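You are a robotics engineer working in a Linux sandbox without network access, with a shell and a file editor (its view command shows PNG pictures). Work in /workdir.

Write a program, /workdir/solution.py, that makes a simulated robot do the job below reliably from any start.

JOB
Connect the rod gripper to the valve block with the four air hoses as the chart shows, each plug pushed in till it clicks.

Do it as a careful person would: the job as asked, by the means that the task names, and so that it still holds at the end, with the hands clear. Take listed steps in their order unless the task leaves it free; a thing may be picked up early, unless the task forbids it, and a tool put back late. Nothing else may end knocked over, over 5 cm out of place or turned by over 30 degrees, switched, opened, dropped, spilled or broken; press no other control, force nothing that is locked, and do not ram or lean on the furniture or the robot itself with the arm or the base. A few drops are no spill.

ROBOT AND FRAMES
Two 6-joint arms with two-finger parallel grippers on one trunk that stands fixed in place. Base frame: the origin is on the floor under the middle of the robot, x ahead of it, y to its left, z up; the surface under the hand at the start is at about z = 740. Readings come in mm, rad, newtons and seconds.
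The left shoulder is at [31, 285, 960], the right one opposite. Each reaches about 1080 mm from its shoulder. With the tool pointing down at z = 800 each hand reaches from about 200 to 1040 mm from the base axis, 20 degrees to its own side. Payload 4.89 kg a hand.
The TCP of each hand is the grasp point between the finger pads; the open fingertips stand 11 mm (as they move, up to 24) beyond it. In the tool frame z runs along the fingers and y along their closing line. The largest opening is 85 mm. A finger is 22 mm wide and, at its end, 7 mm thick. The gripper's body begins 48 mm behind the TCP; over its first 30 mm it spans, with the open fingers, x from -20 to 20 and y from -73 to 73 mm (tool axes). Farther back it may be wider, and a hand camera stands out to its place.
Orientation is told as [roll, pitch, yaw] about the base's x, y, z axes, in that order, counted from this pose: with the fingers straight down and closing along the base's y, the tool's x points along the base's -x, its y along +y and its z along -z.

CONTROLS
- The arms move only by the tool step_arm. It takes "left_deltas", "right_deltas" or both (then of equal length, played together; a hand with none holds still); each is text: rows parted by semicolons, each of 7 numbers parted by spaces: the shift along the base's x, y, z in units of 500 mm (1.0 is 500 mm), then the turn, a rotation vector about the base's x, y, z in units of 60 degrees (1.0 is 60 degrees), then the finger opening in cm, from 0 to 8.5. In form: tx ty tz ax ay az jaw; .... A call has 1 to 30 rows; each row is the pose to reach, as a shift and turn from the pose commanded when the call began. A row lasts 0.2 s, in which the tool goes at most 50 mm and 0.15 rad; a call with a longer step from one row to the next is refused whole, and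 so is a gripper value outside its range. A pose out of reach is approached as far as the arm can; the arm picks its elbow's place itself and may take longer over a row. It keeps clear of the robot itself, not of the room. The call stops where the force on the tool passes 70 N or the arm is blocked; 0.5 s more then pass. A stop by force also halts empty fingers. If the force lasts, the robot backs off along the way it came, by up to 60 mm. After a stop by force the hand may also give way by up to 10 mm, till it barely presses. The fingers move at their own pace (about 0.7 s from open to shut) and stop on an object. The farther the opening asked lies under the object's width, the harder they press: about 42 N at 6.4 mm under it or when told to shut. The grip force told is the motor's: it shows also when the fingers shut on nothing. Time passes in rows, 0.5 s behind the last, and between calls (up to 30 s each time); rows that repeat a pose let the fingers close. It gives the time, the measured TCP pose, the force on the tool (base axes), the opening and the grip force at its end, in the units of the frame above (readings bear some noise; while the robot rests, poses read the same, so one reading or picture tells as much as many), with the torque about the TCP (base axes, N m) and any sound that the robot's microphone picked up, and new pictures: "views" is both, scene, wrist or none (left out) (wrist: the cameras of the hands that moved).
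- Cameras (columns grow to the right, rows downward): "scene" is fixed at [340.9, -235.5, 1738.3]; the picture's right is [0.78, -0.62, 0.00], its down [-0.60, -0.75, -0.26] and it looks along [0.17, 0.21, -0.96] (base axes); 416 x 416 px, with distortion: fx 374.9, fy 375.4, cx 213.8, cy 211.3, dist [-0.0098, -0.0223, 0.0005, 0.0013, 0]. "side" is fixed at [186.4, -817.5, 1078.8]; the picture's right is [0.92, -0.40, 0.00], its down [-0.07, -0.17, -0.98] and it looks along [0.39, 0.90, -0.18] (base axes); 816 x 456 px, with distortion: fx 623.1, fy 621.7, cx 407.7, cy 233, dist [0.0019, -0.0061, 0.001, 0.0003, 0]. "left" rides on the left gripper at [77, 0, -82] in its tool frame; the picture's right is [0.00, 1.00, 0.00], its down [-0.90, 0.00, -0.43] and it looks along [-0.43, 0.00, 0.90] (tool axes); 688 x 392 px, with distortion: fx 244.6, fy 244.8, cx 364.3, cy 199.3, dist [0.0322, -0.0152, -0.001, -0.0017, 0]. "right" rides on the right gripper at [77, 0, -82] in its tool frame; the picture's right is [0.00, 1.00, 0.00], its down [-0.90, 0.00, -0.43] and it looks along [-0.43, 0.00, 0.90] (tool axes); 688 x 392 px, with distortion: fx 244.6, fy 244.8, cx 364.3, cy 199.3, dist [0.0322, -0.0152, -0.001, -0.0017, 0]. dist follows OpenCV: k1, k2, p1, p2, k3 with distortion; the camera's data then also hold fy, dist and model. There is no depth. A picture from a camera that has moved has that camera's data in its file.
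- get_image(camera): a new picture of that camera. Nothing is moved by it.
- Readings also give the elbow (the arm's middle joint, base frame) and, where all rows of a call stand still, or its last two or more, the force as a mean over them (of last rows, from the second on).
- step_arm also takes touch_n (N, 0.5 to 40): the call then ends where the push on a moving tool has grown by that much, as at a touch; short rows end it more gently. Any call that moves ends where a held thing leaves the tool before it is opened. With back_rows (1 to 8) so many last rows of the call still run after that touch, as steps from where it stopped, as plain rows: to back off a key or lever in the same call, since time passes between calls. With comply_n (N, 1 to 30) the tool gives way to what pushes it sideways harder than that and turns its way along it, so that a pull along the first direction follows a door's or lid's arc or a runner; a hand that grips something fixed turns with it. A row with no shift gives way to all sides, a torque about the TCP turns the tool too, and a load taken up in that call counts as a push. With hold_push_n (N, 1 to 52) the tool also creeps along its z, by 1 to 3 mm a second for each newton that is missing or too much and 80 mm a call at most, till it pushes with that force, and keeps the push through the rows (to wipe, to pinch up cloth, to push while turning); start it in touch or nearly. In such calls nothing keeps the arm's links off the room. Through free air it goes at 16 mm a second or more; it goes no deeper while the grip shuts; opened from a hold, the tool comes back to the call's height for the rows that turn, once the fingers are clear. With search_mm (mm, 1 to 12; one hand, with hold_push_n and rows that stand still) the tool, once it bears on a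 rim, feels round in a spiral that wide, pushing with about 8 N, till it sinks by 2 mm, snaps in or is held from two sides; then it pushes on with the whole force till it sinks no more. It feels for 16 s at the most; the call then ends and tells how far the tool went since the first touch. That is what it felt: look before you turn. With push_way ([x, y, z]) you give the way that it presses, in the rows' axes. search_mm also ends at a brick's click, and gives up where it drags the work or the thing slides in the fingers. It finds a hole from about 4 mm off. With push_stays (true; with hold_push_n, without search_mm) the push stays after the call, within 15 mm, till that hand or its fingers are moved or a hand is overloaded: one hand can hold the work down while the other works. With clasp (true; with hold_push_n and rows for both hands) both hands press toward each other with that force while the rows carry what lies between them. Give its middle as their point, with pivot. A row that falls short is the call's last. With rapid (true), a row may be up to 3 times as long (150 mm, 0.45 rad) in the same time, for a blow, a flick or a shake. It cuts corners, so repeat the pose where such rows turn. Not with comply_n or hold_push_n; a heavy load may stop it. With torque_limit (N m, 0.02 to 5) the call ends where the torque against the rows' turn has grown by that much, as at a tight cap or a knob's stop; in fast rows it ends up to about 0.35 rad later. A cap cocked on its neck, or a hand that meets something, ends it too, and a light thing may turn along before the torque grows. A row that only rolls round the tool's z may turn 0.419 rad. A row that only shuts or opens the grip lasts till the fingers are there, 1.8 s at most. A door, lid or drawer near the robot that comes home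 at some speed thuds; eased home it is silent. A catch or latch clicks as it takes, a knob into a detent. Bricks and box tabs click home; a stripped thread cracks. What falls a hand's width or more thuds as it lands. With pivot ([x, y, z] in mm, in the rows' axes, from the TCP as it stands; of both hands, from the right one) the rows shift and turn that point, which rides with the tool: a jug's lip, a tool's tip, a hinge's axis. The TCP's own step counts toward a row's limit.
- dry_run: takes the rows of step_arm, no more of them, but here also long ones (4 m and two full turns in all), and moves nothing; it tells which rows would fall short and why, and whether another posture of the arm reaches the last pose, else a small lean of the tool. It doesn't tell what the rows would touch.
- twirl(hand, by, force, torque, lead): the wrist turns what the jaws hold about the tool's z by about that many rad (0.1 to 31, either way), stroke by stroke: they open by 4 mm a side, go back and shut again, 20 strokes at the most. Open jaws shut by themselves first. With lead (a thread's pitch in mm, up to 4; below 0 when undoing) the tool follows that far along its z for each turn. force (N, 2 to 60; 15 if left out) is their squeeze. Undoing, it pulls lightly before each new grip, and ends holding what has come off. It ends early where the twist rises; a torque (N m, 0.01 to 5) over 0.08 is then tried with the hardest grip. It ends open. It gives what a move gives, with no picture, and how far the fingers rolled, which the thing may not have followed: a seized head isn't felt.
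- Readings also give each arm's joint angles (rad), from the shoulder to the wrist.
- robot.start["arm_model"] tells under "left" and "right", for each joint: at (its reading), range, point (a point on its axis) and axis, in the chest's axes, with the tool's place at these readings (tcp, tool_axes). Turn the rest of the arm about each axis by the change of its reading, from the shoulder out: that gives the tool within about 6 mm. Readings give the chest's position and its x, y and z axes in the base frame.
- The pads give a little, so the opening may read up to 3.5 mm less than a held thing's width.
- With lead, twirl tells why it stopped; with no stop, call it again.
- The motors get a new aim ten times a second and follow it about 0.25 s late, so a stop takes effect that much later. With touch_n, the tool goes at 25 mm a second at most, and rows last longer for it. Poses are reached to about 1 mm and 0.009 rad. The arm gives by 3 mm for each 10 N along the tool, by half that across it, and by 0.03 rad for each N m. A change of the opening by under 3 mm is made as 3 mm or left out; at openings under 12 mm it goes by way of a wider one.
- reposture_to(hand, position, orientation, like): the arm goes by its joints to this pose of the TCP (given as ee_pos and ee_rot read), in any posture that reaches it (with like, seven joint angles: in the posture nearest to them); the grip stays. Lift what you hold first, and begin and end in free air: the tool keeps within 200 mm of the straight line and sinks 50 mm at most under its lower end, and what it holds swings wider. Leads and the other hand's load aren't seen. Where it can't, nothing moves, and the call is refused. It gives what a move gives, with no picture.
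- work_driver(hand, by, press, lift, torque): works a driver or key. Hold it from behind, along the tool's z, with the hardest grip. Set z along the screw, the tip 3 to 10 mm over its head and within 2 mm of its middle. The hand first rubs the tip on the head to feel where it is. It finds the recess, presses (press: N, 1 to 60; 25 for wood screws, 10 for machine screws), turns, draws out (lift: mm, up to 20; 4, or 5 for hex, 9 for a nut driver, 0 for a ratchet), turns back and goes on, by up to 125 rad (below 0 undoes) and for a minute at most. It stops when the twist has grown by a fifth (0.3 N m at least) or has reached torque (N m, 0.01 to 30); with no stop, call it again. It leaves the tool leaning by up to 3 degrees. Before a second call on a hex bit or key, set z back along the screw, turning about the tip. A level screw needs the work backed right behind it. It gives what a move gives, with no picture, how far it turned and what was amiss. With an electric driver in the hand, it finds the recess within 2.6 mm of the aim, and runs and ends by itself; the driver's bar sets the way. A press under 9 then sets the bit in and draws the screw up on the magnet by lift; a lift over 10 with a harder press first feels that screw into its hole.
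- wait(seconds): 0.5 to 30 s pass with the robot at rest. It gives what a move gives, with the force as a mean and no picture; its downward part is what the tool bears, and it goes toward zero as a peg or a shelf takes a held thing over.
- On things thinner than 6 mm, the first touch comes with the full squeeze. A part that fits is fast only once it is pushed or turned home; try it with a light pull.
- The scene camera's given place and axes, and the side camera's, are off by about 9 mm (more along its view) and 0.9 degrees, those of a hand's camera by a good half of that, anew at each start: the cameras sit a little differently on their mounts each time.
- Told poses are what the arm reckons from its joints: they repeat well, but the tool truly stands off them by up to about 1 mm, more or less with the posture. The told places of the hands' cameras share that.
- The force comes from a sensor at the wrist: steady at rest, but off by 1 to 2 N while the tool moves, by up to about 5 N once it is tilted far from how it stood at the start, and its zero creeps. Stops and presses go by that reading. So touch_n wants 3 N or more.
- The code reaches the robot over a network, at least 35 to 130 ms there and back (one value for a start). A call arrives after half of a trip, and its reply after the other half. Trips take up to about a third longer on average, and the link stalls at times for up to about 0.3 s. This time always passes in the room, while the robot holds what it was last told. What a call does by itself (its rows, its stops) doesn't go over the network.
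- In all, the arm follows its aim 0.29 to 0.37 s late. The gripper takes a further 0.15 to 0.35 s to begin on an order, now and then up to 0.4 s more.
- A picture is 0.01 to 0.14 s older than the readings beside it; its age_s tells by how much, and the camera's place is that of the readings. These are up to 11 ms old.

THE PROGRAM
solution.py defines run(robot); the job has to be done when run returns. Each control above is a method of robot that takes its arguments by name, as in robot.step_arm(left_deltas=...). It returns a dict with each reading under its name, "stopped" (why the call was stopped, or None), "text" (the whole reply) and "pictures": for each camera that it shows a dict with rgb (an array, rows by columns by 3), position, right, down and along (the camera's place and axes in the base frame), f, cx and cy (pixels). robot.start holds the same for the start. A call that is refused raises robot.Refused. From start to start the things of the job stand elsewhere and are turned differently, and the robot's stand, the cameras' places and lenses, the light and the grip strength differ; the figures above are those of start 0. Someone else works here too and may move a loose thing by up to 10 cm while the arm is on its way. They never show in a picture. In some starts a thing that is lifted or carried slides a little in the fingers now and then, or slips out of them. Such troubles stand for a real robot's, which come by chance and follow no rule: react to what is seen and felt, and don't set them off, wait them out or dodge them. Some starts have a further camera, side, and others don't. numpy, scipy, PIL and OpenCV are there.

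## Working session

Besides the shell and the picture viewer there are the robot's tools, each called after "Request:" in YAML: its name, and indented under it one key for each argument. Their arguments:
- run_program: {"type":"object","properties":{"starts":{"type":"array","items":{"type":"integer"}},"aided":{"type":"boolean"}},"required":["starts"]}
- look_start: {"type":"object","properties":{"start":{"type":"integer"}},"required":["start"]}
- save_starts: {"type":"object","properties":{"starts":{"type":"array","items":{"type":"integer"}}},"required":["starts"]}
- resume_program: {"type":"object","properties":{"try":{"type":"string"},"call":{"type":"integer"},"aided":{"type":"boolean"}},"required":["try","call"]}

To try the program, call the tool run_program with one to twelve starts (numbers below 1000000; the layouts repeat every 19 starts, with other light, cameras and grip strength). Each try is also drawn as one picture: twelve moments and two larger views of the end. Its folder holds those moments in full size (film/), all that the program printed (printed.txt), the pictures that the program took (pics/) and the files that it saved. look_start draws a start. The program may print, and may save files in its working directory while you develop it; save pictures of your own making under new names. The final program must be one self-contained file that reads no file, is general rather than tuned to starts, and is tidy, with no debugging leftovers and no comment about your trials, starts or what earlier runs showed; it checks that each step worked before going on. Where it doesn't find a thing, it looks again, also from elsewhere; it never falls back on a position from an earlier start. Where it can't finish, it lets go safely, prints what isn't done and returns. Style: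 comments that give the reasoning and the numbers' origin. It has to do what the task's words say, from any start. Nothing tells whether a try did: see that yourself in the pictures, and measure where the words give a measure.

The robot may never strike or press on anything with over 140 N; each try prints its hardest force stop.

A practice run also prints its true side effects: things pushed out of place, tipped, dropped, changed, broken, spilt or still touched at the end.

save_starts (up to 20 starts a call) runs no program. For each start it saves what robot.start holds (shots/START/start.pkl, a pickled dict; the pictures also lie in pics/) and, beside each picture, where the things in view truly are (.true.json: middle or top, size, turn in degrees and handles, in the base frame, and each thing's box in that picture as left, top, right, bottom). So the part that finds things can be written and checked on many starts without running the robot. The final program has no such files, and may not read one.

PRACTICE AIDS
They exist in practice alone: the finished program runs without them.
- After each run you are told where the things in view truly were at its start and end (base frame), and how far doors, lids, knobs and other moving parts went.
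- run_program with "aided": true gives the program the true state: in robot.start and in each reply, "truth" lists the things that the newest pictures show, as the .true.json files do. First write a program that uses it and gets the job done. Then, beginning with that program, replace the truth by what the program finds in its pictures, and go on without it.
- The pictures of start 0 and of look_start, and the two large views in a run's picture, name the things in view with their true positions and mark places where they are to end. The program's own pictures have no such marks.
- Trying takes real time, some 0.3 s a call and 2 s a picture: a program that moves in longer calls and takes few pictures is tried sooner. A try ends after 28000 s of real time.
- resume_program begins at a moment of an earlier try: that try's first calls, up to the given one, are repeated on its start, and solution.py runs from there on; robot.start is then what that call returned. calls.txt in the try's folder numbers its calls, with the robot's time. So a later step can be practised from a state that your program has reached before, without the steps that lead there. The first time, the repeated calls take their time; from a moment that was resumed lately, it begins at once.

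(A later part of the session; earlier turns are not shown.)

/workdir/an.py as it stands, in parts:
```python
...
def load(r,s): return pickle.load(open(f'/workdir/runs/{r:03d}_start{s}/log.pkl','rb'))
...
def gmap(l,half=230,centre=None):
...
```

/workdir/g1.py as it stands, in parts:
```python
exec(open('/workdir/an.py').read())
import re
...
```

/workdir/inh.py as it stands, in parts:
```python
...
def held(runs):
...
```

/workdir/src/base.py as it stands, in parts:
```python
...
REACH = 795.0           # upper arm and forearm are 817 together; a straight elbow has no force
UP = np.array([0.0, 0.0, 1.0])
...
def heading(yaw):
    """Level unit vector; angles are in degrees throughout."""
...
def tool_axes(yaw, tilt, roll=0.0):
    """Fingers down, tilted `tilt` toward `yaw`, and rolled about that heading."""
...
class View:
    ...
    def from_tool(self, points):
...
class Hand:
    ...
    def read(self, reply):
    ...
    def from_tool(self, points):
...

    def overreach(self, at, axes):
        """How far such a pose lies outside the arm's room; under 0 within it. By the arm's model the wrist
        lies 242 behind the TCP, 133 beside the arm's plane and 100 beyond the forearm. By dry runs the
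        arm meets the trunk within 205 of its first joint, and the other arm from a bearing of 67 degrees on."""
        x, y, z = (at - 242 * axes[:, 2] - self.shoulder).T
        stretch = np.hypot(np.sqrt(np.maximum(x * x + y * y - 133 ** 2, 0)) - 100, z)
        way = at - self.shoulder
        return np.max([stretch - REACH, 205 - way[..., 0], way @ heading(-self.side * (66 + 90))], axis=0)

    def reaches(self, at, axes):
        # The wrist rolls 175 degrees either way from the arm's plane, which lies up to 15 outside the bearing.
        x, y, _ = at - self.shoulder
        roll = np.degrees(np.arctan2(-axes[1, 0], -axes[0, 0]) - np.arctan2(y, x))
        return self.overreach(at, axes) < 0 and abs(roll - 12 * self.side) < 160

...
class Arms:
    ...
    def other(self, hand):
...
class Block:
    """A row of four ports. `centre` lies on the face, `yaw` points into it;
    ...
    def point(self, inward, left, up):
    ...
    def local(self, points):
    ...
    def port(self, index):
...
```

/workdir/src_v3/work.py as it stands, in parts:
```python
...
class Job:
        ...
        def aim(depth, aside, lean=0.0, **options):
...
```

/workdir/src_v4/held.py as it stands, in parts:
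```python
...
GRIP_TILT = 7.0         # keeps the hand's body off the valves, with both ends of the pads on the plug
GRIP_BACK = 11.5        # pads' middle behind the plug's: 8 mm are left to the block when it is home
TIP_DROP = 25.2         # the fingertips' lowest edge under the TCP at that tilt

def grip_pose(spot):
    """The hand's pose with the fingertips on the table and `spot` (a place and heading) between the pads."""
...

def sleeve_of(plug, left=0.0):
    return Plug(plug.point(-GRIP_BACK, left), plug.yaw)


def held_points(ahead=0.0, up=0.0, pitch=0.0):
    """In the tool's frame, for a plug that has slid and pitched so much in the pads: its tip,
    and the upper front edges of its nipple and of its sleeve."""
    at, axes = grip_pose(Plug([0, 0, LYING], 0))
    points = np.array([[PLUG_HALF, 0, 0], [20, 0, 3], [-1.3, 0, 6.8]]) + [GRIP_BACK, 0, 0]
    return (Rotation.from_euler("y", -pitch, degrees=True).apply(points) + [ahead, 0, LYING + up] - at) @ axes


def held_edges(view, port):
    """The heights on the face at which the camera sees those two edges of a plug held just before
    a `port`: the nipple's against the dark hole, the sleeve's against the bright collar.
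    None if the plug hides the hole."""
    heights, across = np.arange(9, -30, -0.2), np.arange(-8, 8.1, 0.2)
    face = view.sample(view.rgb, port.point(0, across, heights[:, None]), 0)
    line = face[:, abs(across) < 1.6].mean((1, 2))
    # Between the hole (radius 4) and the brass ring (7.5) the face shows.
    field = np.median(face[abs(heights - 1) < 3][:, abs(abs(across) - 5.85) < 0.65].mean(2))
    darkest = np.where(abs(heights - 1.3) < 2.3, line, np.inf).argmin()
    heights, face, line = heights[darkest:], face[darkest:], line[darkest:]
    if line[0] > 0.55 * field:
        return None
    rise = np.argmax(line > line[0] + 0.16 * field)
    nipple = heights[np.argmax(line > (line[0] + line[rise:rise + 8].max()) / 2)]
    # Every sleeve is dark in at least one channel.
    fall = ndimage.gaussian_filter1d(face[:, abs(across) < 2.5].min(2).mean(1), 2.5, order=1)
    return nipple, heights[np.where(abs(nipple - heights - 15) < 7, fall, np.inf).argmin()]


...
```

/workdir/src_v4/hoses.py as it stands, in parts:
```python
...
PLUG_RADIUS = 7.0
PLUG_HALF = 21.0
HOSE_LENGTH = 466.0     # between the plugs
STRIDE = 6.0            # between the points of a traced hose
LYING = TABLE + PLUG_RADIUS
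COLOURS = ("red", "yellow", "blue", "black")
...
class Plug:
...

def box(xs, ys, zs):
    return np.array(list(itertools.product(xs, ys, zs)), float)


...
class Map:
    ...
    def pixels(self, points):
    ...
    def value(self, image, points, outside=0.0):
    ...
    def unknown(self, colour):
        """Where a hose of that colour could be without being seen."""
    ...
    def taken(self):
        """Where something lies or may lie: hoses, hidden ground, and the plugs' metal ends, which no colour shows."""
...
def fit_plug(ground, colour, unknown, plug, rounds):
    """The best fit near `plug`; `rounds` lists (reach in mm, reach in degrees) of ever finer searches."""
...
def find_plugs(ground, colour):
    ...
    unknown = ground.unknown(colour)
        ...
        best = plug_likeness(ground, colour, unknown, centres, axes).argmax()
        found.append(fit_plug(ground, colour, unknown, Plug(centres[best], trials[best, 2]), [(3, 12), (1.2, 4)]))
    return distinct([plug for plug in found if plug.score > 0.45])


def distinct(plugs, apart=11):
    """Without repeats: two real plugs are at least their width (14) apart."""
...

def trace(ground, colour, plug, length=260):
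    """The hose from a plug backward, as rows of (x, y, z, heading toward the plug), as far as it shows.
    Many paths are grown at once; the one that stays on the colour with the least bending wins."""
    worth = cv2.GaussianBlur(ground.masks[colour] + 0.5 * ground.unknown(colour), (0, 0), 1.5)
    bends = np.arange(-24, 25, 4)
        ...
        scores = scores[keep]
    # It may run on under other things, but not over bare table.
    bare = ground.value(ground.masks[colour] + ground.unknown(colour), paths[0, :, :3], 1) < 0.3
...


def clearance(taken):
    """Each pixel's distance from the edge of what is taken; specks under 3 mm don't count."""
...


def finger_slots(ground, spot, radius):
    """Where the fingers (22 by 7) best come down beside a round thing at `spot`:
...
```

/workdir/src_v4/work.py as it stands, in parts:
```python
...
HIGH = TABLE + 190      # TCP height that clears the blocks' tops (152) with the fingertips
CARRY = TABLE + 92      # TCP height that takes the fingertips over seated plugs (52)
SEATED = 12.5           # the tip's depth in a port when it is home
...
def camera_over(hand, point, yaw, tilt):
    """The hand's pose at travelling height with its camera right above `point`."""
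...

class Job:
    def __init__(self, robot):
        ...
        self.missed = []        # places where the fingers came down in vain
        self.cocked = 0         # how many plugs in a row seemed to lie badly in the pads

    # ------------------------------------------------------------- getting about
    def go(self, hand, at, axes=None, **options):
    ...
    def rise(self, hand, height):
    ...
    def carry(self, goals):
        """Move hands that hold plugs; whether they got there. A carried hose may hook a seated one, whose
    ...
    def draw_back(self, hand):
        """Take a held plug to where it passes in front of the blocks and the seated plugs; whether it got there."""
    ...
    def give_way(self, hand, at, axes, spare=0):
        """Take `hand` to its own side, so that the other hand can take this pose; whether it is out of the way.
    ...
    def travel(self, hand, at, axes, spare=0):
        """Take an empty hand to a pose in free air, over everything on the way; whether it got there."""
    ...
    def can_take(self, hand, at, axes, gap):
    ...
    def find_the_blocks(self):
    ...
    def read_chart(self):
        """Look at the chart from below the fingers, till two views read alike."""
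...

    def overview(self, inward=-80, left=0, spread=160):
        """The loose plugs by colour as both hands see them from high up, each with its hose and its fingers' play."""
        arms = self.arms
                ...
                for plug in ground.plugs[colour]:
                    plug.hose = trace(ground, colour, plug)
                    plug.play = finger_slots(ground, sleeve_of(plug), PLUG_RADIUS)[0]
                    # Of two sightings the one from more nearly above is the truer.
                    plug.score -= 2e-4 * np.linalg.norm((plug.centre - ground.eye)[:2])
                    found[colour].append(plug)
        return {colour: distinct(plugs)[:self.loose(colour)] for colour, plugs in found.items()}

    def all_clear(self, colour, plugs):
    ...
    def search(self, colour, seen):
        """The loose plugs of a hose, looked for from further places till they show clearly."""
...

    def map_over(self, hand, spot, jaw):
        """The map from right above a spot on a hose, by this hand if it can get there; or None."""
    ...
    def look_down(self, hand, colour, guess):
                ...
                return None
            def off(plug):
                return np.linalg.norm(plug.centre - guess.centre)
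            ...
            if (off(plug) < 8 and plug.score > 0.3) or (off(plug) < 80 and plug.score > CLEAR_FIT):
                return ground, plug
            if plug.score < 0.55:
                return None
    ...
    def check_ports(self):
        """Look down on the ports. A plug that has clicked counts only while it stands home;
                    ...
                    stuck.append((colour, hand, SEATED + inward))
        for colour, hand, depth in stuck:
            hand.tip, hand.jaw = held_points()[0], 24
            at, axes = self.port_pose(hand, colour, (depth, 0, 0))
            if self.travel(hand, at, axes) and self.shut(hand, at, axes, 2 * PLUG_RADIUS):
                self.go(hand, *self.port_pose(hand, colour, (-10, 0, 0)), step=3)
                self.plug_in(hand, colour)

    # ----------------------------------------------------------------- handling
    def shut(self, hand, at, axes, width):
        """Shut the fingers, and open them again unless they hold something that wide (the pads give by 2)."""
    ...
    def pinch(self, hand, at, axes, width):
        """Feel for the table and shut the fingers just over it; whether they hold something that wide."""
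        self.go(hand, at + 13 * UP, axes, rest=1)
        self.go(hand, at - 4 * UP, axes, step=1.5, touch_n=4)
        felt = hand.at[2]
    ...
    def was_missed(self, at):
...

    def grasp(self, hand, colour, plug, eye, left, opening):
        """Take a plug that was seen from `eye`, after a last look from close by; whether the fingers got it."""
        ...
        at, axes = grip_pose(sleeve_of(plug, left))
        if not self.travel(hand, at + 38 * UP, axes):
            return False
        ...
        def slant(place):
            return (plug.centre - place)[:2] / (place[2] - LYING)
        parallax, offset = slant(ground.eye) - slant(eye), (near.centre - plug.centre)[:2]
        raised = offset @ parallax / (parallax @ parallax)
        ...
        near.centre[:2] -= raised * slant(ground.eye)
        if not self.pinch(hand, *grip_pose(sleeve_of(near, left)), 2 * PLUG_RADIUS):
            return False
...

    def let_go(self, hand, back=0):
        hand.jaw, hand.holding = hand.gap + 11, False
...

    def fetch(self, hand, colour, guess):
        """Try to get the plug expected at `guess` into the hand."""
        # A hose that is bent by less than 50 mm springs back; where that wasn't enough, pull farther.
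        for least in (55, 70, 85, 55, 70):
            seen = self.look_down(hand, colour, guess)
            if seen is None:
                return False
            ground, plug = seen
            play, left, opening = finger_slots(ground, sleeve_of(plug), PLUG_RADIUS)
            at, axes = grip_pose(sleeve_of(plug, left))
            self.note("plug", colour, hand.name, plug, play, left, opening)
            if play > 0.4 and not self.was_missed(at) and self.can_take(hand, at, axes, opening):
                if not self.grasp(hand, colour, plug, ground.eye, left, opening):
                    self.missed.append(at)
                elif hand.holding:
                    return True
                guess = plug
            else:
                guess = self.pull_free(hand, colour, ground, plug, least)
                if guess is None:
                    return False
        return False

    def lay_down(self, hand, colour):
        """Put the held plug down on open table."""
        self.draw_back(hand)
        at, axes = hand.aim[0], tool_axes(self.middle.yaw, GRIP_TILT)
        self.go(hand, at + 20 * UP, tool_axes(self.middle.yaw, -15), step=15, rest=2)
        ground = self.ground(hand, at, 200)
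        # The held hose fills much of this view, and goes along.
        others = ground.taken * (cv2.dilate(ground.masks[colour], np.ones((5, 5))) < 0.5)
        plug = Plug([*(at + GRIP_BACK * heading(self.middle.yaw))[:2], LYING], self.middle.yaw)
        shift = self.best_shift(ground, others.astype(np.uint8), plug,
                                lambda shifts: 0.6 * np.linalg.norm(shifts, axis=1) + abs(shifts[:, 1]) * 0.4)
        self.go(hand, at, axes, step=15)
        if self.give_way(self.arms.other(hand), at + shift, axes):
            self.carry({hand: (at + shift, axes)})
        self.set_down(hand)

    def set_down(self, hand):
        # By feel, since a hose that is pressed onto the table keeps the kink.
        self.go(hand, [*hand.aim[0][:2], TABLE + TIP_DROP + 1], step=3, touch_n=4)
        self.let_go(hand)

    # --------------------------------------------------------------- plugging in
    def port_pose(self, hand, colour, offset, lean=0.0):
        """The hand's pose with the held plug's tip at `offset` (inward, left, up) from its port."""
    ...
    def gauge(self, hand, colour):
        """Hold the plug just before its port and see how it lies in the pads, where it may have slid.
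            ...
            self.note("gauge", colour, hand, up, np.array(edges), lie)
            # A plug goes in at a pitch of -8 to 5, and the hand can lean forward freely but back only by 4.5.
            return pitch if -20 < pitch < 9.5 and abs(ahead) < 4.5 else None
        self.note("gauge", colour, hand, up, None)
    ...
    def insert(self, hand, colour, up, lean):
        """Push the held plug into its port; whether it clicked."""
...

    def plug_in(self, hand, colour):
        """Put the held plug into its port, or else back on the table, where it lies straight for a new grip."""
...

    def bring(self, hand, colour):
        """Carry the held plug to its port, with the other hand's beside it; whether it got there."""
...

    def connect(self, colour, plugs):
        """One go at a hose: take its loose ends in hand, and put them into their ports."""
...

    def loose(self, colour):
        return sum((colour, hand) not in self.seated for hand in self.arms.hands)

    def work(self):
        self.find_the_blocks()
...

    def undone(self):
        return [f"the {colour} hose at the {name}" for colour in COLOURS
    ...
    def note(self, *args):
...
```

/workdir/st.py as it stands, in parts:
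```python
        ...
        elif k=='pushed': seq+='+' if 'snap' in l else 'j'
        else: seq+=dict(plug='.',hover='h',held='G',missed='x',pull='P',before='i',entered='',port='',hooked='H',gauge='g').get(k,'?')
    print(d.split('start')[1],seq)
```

```bash
cd /workdir
python - <<'E'
def rep(a,b,n=1):
    global s
    assert s.count(a)==n,(s.count(a),a); s=s.replace(a,b)
def between(a,b,new):
    global s
    i=s.index(a); j=s.index(b,i) if b else len(s); s=s[:i]+new+s[j:]

p='/workdir/src/held.py'; s=open(p).read()
between("    line = face[:, abs(across) < 1.6].mean((1, 2))","    # Every sleeve",'''    # The nipple mirrors the room in stripes, of which one is always bright.
    line = face[:, abs(across) < 1.6].mean(2).max(1)
    # Between the hole (radius 4) and the brass ring (7.5) the face shows.
    field = np.median(face[abs(heights - 1) < 3][:, abs(abs(across) - 5.85) < 0.65].mean(2))
    darkest = np.where(abs(heights - 1.3) < 2.3, line, np.inf).argmin()
    if line[darkest] > 0.6 * field:
        return None
    nipple = heights[darkest + np.argmax(line[darkest:] > 0.6 * line[darkest] + 0.4 * field)]
''')
open(p,'w').write(s)

p='/workdir/src/base.py'; s=open(p).read()
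between("    def overreach(self","    def reaches(self",'''    def overreach(self, at, axes):
        """How far such a pose lies outside the arm's room; under 0 within it."""
        # By the arm's model the wrist lies 242 behind the TCP, 133 beside the arm's plane and 100 beyond the forearm.
        x, y, z = (at - 242 * axes[:, 2] - self.shoulder).T
        stretch = np.hypot(np.sqrt(np.maximum(x * x + y * y - 133 ** 2, 0)) - 100, z)
        # The other limits are from dry runs: the arm's own shoulder, the trunk, and the other arm.
        x, y, z = (at - self.shoulder).T
        return np.max([stretch - REACH, np.where(z < -100, 310, 250) - np.hypot(x, y), 145 + 55 * abs(axes[1, 0]) - x,
                       (at - self.shoulder) @ heading(-self.side * (66 + 90))], axis=0)

''')
open(p,'w').write(s)

p='/workdir/src/hoses.py'; s=open(p).read()
rep('''        found.append(fit_plug(ground, colour, unknown, Plug(centres[best], trials[best, 2]), [(3, 12), (1.2, 4)]))
''','''        plug = fit_plug(ground, colour, unknown, Plug(centres[best], trials[best, 2]), [(3, 12), (1.2, 4)])
        # Where two ends cross, they look like a plug the other way round; but its hose breaks off.
        if plug.score > 0.45 and broken_off(ground, colour, follow(ground, colour, plug, 80))[-1]:
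            plug.score *= 0.7
        found.append(plug)
''')
between("def trace(ground","    worth = cv2",'''def follow(ground, colour, plug, length):
    """The likeliest way of the hose from a plug backward, as rows of (x, y, z, heading toward the plug).
    Many paths are grown at once; the one that stays on the colour with the least bending wins."""
''')
between("    # It may run on under other things","def clearance",'''    return paths[0]


def broken_off(ground, colour, path):
    """For each point of a path whether it is lost by then: a hose runs on under other things, but not over bare table."""
    return np.cumsum(ground.value(ground.masks[colour] + ground.unknown(colour), path[:, :3], 1) < 0.3) > 2


def examine(ground, colour, plug):
    """Note with a plug where it was seen from, the room for the fingers, its hose as far as it
    shows (`hose`), and which other hoses lie on that, how far from the plug (`covers`)."""
    plug.eye, plug.slots = ground.eye, finger_slots(ground, sleeve_of(plug), PLUG_RADIUS)
    path = follow(ground, colour, plug, HOSE_LENGTH / 2 + 30)
    shown = (ground.value(ground.masks[colour], path[:, :3]) > 0.4) & ~broken_off(ground, colour, path)
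    plug.hose = path[:np.flatnonzero(shown).max(initial=0) + 1]
    corners = np.vstack([plug.point(-2), plug.hose[:, :3]])
    lengths = np.arange(-18, STRIDE * (len(plug.hose) - 1), 1.5)
    knots = [-19, *STRIDE * np.arange(len(plug.hose))]
    line = np.column_stack([np.interp(lengths, knots, coordinate) for coordinate in corners.T])
    gaps = ground.value(ground.masks[colour], line) < 0.3
    plug.covers = [(other, length) for other in COLOURS
                   for length in lengths[gaps & (ground.value(ground.masks[other], line) > 0.6)]]
    return plug


''')
rep('''def box(xs, ys, zs):''','''def sleeve_of(plug, left=0.0):
    return Plug(plug.point(-GRIP_BACK, left), plug.yaw)


def box(xs, ys, zs):''')
rep('''HOSE_LENGTH = 466.0 ''','''GRIP_BACK = 11.5        # the pads' middle behind the plug's: 8 mm are left to the block when it is home
HOSE_LENGTH = 466.0 ''')
open(p,'w').write(s)
p='/workdir/src/held.py'; s=open(p).read()
between("GRIP_BACK = 11.5","TIP_DROP","")
between("def sleeve_of","def held_points","")
open(p,'w').write(s)

p='/workdir/src/work.py'; s=open(p).read()
rep("""        self.cocked = 0         # how many plugs in a row seemed to lie badly in the pads
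""","""        self.laid = {colour: [] for colour in COLOURS}      # where plugs were pulled to
        self.bother = dict.fromkeys(COLOURS, 0)             # grows with each go at a hose
""")
rep("""                    plug.hose = trace(ground, colour, plug)
                    plug.play = finger_slots(ground, sleeve_of(plug), PLUG_RADIUS)[0]
""","")
rep("found[colour].append(plug)","found[colour].append(examine(ground, colour, plug))")
rep('''"""The loose plugs by colour as both hands see them from high up, each with its hose and its fingers' play."""''',
    '''"""The loose plugs by colour, examined as both hands see them from high up."""''')
between("    def map_over(self","            def off(plug):",'''    def map_over(self, hand, spot, wide):
        """The map from above a spot on a hose, by this hand if it can get there; or None.
        A `wide` one is from farther back, between open fingers."""
        # Leaning back shows the most of the hose, and leaning forward reaches farthest.
        for looking, tilt, back in ((hand, -12, 35 + 70 * wide), (hand, 8, 70 + 70 * wide),
                                    (self.arms.other(hand), -12, 35 + 70 * wide), (hand, -12, -30)):
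            at, axes = camera_over(looking, spot.point(-back), np.clip(spot.yaw, -50, 50), tilt)
            if not looking.holding and looking.reaches(at, axes):
                looking.jaw = 85 if wide else 24
                arrived = self.travel(looking, at, axes, spare=55 if wide else 30)
                return self.ground(looking, spot.point(-back), 230) if arrived else None
        return None

    def look_down(self, hand, colour, guess, wide=False):
        """The map from above a plug, where heights can't mislead, and the plug examined in it; or None."""
        for _ in range(3):
            ground = self.map_over(hand, guess, wide)
            if ground is None:
                return None
''')
rep("""                return ground, plug
""","""                return ground, examine(ground, colour, plug)
""")
between("""        for colour, hand, depth in stuck:""","    # ----------------------------------------------------------------- handling",'''        for colour, hand, depth in stuck:
            if self.unplug(hand, colour, depth):
                self.plug_in(hand, colour)

''')
rep("""        self.go(hand, at + 13 * UP, axes, rest=1)
""","""        self.go(hand, [*at[:2], min(hand.aim[0][2], at[2] + 13)], axes, rest=1)
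""")
between("    def grasp(self","        if not self.travel(hand, at + 38",'''    def takeable(self, hand, plug):
        play, left, opening = plug.slots
        at, axes = grip_pose(sleeve_of(plug, left))
        return play > 0.4 and not self.was_missed(at) and self.can_take(hand, at, axes, opening)

    def take(self, hand, spot):
        """Grip the sleeve that lies under the open fingers, and lift it; whether they got it."""
        if not self.pinch(hand, *grip_pose(spot), 2 * PLUG_RADIUS):
            return False
        hand.tip = held_points()[0]
        self.note("held", hand, hand.gap)
        self.rise(hand, CARRY)
        return True

    def grasp(self, hand, colour, plug):
        """Take an examined plug, after a last look from close by; whether the fingers got it."""
        _, left, hand.jaw = plug.slots
        at, axes = grip_pose(sleeve_of(plug, left))
''')
rep("slant(ground.eye) - slant(eye)","slant(ground.eye) - slant(plug.eye)")
between("        if not self.pinch(hand, *grip_pose(sleeve_of(near","    def let_go",'''        return self.take(hand, sleeve_of(near, left))

    def best_shift(self, ground, taken, plug, effort):
        """The shift that takes a plug to open table in front of the blocks, at the least `effort`."""
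        shifts = box(np.arange(-180, 41, 5), np.arange(-140, 141, 5), [0])
        room = ground.value(clearance(taken), plug.point(np.arange(-25, 16, 5))[:, None] + shifts).min(0)
        # A hose's loop may hang over the table's edge, as long as the heavy plugs stay well away from it.
        inward, left, _ = self.middle.local(plug.centre + shifts).T
        astray = np.maximum(inward + 75, 0) + 3 * np.maximum(-245 - inward, 0) + np.maximum(abs(left) - 280, 0)
        return shifts[(8 * np.maximum(30 - room, 0) + 3 * astray + effort(shifts)).argmin()]

    def best_hold(self, hand, colour, ground, plug):
        """Where to pinch the hose behind a plug: behind what lies on it, and else as near to it as the fingers
        have room. Returns (the point's index, the hand that reaches it, that hand's pose and opening) or None."""
        hose, holds, cover = plug.hose, [], buried(plug)
        for k in range(2, len(hose) - 2):
            # A hose can be pinched from either direction.
            spot = Plug(hose[k, :3], (hose[k - 2:k + 3, 3].mean() + 90) % 180 - 90)
            play, left, opening = finger_slots(ground, spot, 3)
            at, axes = grip_pose(Plug(spot.point(0, left), spot.yaw))
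            along = np.linspace(-9, 9, 7)[:, None]
            alone = (ground.value(ground.masks[colour], spot.point(along, [0])).min()
                     - ground.value(ground.any, spot.point(along, [-6, 6])).mean())
            cost = (k + 12 * max(2 - play, 0) + 60 * max(0.9 - alone, 0) + 50 * self.was_missed(at)
                    + 40 * (cover is not None and k * STRIDE < cover + 15))
            holds += [(cost + 10 * (h is not hand), k, h, at, axes, opening) for h in self.arms.hands if not h.holding]
        return next((hold[1:] for hold in sorted(holds, key=lambda hold: hold[0]) if self.can_take(*hold[2:])), None)

    def plan_pull(self, hand, colour, ground, plug, k, puller, at, axes):
        """Where to take the hose's point `k`, pinched in that pose, so that `hand` can then grasp the plug."""
        length, cover = k * STRIDE, buried(plug, k * STRIDE)
        # The hose itself goes along, so it isn't in its own way.
        rest = ground.taken.copy()
        line = np.vstack([plug.point([PLUG_HALF, -12]), plug.hose[:k + 8, :3]])
        line = np.round(ground.pixels(line)).astype(np.int32)
        cv2.polylines(rest, [line[:2]], False, 0, 17)
        cv2.polylines(rest, [line[1:]], False, 0, 10)
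        chord = toward(at, plug.centre)
        grip, grip_axes = grip_pose(sleeve_of(plug))
        def effort(shifts):
            # A plug follows a pull along its hose from any distance, but sideways only on a short end.
            along, across = shifts @ chord, abs(shifts @ np.cross(UP, chord))
            cost = 0.5 * abs(along) + 2 * np.maximum(along, 0) + across * (0.2 + length / 70)
            # A place that was tried before is no remedy.
            for place in self.laid[colour][-4:]:
                cost += 3 * np.maximum(70 - np.linalg.norm(plug.centre + shifts - place, axis=1), 0) * (cover is None)
            # A hose that is bent by less than 50 mm springs back, and a buried plug has to come out in full.
            excesses = [60 - np.linalg.norm(shifts, axis=1) if cover is None else cover + 2 * PLUG_HALF + 15 + along,
                        hand.overreach(grip + shifts, grip_axes) + 30, 5 * (puller.overreach(at + shifts, axes) + 5)]
            # A seated end is a tether; its hose begins 30 before the port.
            excesses += [3 * (np.linalg.norm(at + shifts - self.port(colour, h).point(-30, 0, 0), axis=1)
                              - (HOSE_LENGTH - length - 30)) for h in self.arms.hands if (colour, h) in self.seated]
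            return cost + 4 * np.maximum(excesses, 0).sum(0)
        return self.best_shift(ground, rest, plug, effort)

    def pull_free(self, hand, colour, ground, plug):
        """Take the hose behind a plug that is buried or can't be grasped, and lay it where there is room.
        Returns where the plug is then to be expected; None if nothing could be done."""
        hold = self.best_hold(hand, colour, ground, plug)
        if hold is None:
            return None
        k, puller, at, axes, puller.jaw = hold
        shift = self.plan_pull(hand, colour, ground, plug, k, puller, at, axes)
        self.note("pull", colour, puller.name, plug, k, puller.jaw, shift, buried(plug))
        if not (self.give_way(self.arms.other(puller), at + shift, axes) and self.travel(puller, at + 30 * UP, axes)):
            return None
        if not self.pinch(puller, at, axes, 6):
            self.missed.append(at)
            return plug
        # From under other hoses it is drawn out low. Else the plug is lifted over its neighbours, and set
        # down on the move, so that it comes to lie ahead of the fingers.
        lift = 18 if buried(plug, k * STRIDE) is not None else min(k * STRIDE + 50, 130)
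        ahead = 0.6 * (lift - 18) * toward(at, plug.centre)
        for place in (at + lift * UP, at + shift + ahead + lift * UP, at + shift + 3 * UP):
            if self.go(puller, place, step=5, touch_n=6):
                break
        if puller.at[2] > at[2] + 25:
            self.go(puller, at + 18 * UP, step=8, touch_n=6)
        self.let_go(puller)
        self.laid[colour].append(plug.centre + (puller.at - at) * [1, 1, 0])
        return Plug(self.laid[colour][-1], plug.yaw)

''')
between("    def fetch(self","    def set_down",'''    def fetch(self, hand, colour, guess):
        """Try to get the plug expected at `guess` into the hand."""
        pulls = 0
        for _ in range(6):
            seen = self.look_down(hand, colour, guess)
            if seen is None:
                return False
            guess = seen[1]
            self.note("plug", colour, hand.name, guess, *guess.slots, buried(guess))
            if self.takeable(hand, guess):
                if not self.grasp(hand, colour, guess):
                    self.missed.append(grip_pose(sleeve_of(guess, guess.slots[1]))[0])
                elif hand.holding:
                    return True
                continue
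            pulls += 1
            seen = pulls < 3 and self.look_down(hand, colour, guess, wide=True)
            guess = seen and self.pull_free(hand, colour, *seen)
            if not guess:
                return False
        return False

    def lay_down(self, hand, colour):
        """Put the held plug on open table, still in the fingers."""
        self.draw_back(hand)
        at, axes = hand.aim[0], tool_axes(self.middle.yaw, GRIP_TILT)
        self.go(hand, at + 20 * UP, tool_axes(self.middle.yaw, -15), step=15, rest=2)
        ground = self.ground(hand, at, 200)
        # The held hose fills much of this view, and goes along.
        others = ground.taken * (cv2.dilate(ground.masks[colour], np.ones((5, 5))) < 0.5)
        plug = Plug([*(at + GRIP_BACK * heading(self.middle.yaw))[:2], LYING], self.middle.yaw)
        def effort(shifts):
            return (0.6 * np.linalg.norm(shifts, axis=1) + 0.4 * abs(shifts[:, 1])
                    + 20 * np.maximum(hand.overreach(grip_pose(sleeve_of(plug))[0] + shifts, axes) + 5, 0))
        shift = self.best_shift(ground, others.astype(np.uint8), plug, effort)
        self.go(hand, at, axes, step=15)
        if self.give_way(self.arms.other(hand), at + shift, axes):
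            self.carry({hand: (at + shift, axes)})
        self.set_down(hand)

    def regrip(self, hand, colour):
        """Let the held plug lie straight on the table, and grip it anew before it can roll away."""
        self.lay_down(hand, colour)
        if hand.holding:
            sleeve = hand.from_tool(hand.tip) - (PLUG_HALF + GRIP_BACK) * heading(self.middle.yaw)
            hand.jaw, hand.holding = 22, False
            self.note("regrip")
            self.go(hand, hand.at + 2 * UP, rest=3)
            self.take(hand, Plug(sleeve, self.middle.yaw))

''')
rep("""step=3, touch_n=4)
        self.let_go(hand)
""","""step=3, touch_n=4)
""")
rep("""                self.set_down(hand)
            self.rise(hand, HIGH)""","""                self.set_down(hand)
                self.let_go(hand)
            self.rise(hand, HIGH)""")
rep("""            # A plug goes in at a pitch of -8 to 5, and the hand can lean forward freely but back only by 4.5.
            return pitch if -20 < pitch < 9.5 and abs(ahead) < 4.5 else None""",
"""            # A plug goes in up to a pitch of 5, and the hand can lean back by 4.5 before it meets the valves.
            return pitch if -8 < pitch < 9.5 and abs(ahead) < 4.5 else None""")
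between("    def plug_in(self","    def bring(self",'''    def push_home(self, hand, colour, anyway):
        """Up to three tries at the port; whether the plug clicked. `anyway` also tries one that seems to lie badly."""
        self.go(hand, *self.port_pose(hand, colour, (-20, 0, 8)), step=15)
        # The port's funnel takes a tip that is 3 mm off; each new try is aimed a little differently.
        for up, nod in ((1, -1), (3, 2), (-1.5, -3)):
            pitch = self.gauge(hand, colour) if hand.holding else None
            if not hand.holding or (pitch is None and not anyway):
                break
            if self.insert(hand, colour, up, max(nod - (pitch or 0), -4.5)):
                return True
        self.go(hand, *self.port_pose(hand, colour, (-20, 0, 8)), step=6)
        return False

    def plug_in(self, hand, colour):
        """Put the held plug into its port, with new grips if need be, or else back on the table."""
        for last in (False, False, True):
            if not (hand.holding and self.bring(hand, colour)) or self.push_home(hand, colour, anyway=last):
                break
            if hand.holding and not last:
                self.regrip(hand, colour)
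        if hand.holding:
            self.lay_down(hand, colour)
            self.let_go(hand)

    def unplug(self, hand, colour, depth):
        """Draw out a plug that stands so deep in its port; whether the hand then holds it."""
        hand.tip, hand.jaw = held_points()[0], 24
        at, axes = self.port_pose(hand, colour, (depth, 0, 0))
        self.note("unplug", colour, hand.name)
        if (self.travel(hand, at + 25 * UP, axes) and not self.go(hand, at, step=3, touch_n=8)
                and self.shut(hand, at, axes, 2 * PLUG_RADIUS)):
            self.seated.discard((colour, hand))
            self.go(hand, *self.port_pose(hand, colour, (-15, 0, 0)), step=3)
        return hand.holding

''')
between("    def connect(self","    def loose(self",'''    def share_out(self, colour, plugs):
        """Which hand takes which plug, the farther hand first: it then gives way toward the middle."""
        hands = [hand for hand in self.arms.hands if (colour, hand) not in self.seated]
        if len(plugs) == 2:
            # The ends may cross, so it is the hose's two sides that tell left from right; 170 back they are apart.
            k = min(len(plugs[0].hose) - 1, len(plugs[1].hose) - 1, int(170 / STRIDE))
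            one, two = (plug.hose[k] for plug in plugs)
            if np.cross(heading(one[3]) + heading(two[3]), one[:3] - two[:3])[2] < 0:
                plugs = plugs[::-1]
        else:
            hands = [max(hands, key=lambda hand: hand.side * self.middle.local(plugs[0].centre)[1])]
        return sorted(zip(hands, plugs), key=lambda end: end[0].side * self.middle.local(end[1].centre)[1])

    def lay_open(self, colour, ends):
        """Free one of a loose hose's ends that is buried or can't be grasped; whether there was such a one.
        A hose that is taken from under another winds round it, and drags it along."""
        def hindered(hand, plug):
            return not self.takeable(hand, plug) or (buried(plug) is not None and self.bother[colour] < 300)
        # Of two ends that hinder each other, it may be the second that lies on top.
        for hand, plug in ends[::-1] if len(self.laid[colour]) % 2 else ends:
            seen = hindered(hand, plug) and self.look_down(hand, colour, plug, wide=True)
            if seen and hindered(hand, seen[1]) and self.pull_free(hand, colour, *seen):
                return True
        return False

    def connect(self, colour, ends):
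        """Take a hose's loose ends in hand, and put them into their ports. Both are held before the first
        goes in, since a hose that is fast at one end springs with the other toward the block."""
        # The second round picks up what has slipped out meanwhile.
        for hand, plug in ends * 2:
            if not hand.holding and not self.fetch(hand, colour, plug):
                break
        for hand in self.arms.hands:
            self.plug_in(hand, colour)

    def start_over(self, colour):
        """Draw a hose out into the open by its one seated end."""
        hand = next(hand for hand in self.arms.hands if (colour, hand) in self.seated)
        if self.unplug(hand, colour, SEATED) and self.draw_back(hand):
            at = self.middle.point(-240, hand.side * 80, CARRY - self.middle.centre[2])
            if self.give_way(self.arms.other(hand), at, hand.aim[1]):
                self.carry({hand: (at, None)})
        if hand.holding:
            self.lay_down(hand, colour)
            self.let_go(hand)

''')
between("    def work(self","    def undone(self",'''    def delay(self, colour, plugs):
        """The lower, the sooner a hose's turn: a half-done one first, then those in front of the ports,
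        before seated ones hang over them, but none before a loose one that lies on it."""
        if not self.all_clear(colour, plugs):
            return 700 + self.bother[colour]
        aside = abs(np.mean([self.middle.local(plug.centre)[1] for plug in plugs]))
        hemmed = any(plug.slots[0] < 0.5 for plug in plugs)
        under = [400 + length for plug in plugs for other, length in plug.covers if self.loose(other) == 2]
        return aside + 60 * hemmed + max(under, default=0) + self.bother[colour] - 300 * (len(plugs) == 1)

    def work(self):
        self.find_the_blocks()
        self.read_chart()
        halves = dict.fromkeys(COLOURS, 0)
        for _ in range(40):
            found = self.overview()
            colour = min(found, key=lambda colour: self.delay(colour, found[colour]))
            plugs = self.search(colour, found[colour])
            self.note("hose", colour, *plugs, {c: round(self.delay(c, found[c])) for c in found})
            doubtful, ends = not self.all_clear(colour, plugs), plugs and self.share_out(colour, plugs)
            halves[colour] = halves[colour] + 1 if self.loose(colour) == 1 else 0
            if halves[colour] > 2:
                self.start_over(colour)
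            elif ends and self.loose(colour) == 2 and self.lay_open(colour, ends):
                self.bother[colour] += 40
            else:
                self.bother[colour] += 120
                self.connect(colour, ends)
            # A plug that comes out of its port pops, and one that isn't on the table may stick in it.
            if doubtful or "pop" in self.arms.heard or not self.undone():
                self.check_ports()
            if not self.undone():
                return

''')
rep('''class Job:''','''def toward(start, goal):
    """The level unit vector from one place to another."""
    way = (goal - start) * [1, 1, 0]
    return way / np.linalg.norm(way)


def buried(plug, within=200):
    """How far behind an examined plug other hoses lie on its own; None if they don't.
    From 200 on the hose turns into its loop, which slides out when the plugs are taken."""
    return max((length for _, length in plug.covers if length < within), default=None)


class Job:''')
open(p,'w').write(s)
E
sed -i "s/hooked='H',gauge='g'/hooked='H',gauge='g',regrip='R',unplug='U'/" st.py
./build.sh dev; cat > cv.py <<'E'
exec(open('/workdir/an.py').read())
import time
ims=[];labs=[]
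for a in sys.argv[1:]:
    r,s,k=map(int,a.split(':')); L=load(r,s); ls=[l for l in L['views'] if l['who'][-2:]==['overview','ground']][2*k:2*k+2]
    M=Block((ls[0]['blocks'][0][0]+ls[0]['blocks'][1][0])/2,0); F={c:[] for c in COLOURS}; t=time.time(); ms=[]
    for l in ls:
        m=gmap(l,420,l['tool'][0]); ms.append(m)
        for c in COLOURS:
            for p in m.plugs[c]: p.score-=2e-4*np.linalg.norm((p.centre-m.eye)[:2]); F[c].append(examine(m,c,p))
    out=[]
    for c in COLOURS:
        n=2-sum(x==c for x,h in ls[0]['seated'])
        for p in distinct(F[c])[:n]:
            cov={o[:3]:(int(min(x for q,x in p.covers if q==o)),int(max(x for q,x in p.covers if q==o))) for o,_ in p.covers}
            if cov or p.score<0.72: out.append(f"{c[:3]}@{M.local(p.centre)[1]:.0f} s{p.score:.2f} {cov}")
    print(a,'%.1fs'%(time.time()-t),'; '.join(out).replace("'",""))
E
python cv.py 13:0:0 13:1:0 13:2:0 13:3:0 13:4:0 13:13:0 13:17:0 13:18:0 13:0:1 13:0:2 15:5:0 15:5:2 15:7:0 15:8:0 15:8:2 15:9:0 15:9:3 15:16:0
```

```text
13:0:0 4.5s blu@-42 s0.93 {bla: (177, 178)}; bla@-143 s0.90 {blu: (123, 133)}
13:1:0 2.8s red@2 s0.93 {blu: (202, 207)}; blu@-49 s0.92 {red: (100, 109)}
13:2:0 4.3s bla@-150 s0.94 {blu: (66, 84)}
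13:3:0 2.2s 
13:4:0 4.0s red@62 s0.89 {blu: (141, 217), bla: (202, 202)}; red@47 s0.88 {blu: (73, 184)}
13:13:0 3.1s 
13:17:0 3.1s 
13:18:0 2.9s 
13:0:1 3.3s red@91 s0.94 {blu: (19, 22)}; red@51 s0.93 {blu: (33, 37), bla: (31, 31)}; bla@-157 s0.93 {blu: (82, 109)}
13:0:2 3.1s bla@-203 s0.56 {}
15:5:0 3.0s blu@-95 s0.92 {bla: (121, 124)}; bla@-198 s0.94 {blu: (207, 216)}; bla@-232 s0.92 {blu: (240, 249)}
15:5:2 2.9s blu@-79 s0.89 {red: (30, 36)}; blu@-104 s0.65 {}; bla@-198 s0.94 {blu: (207, 216)}; bla@-232 s0.92 {blu: (240, 249)}
15:7:0 4.4s blu@52 s0.93 {red: (103, 121)}
15:8:0 4.4s 
15:8:2 2.9s blu@-38 s0.93 {red: (49, 55), bla: (70, 72)}; blu@2 s0.92 {red: (43, 51), bla: (54, 58)}
15:9:0 2.5s blu@-39 s0.91 {red: (93, 100)}
15:9:3 2.8s red@77 s0.94 {yel: (39, 51), blu: (21, 25)}; red@118 s0.78 {yel: (43, 55), blu: (13, 22), bla: (12, 12)}
15:16:0 3.2s red@123 s0.89 {yel: (124, 136)}; yel@241 s0.85 {red: (175, 181)}
```

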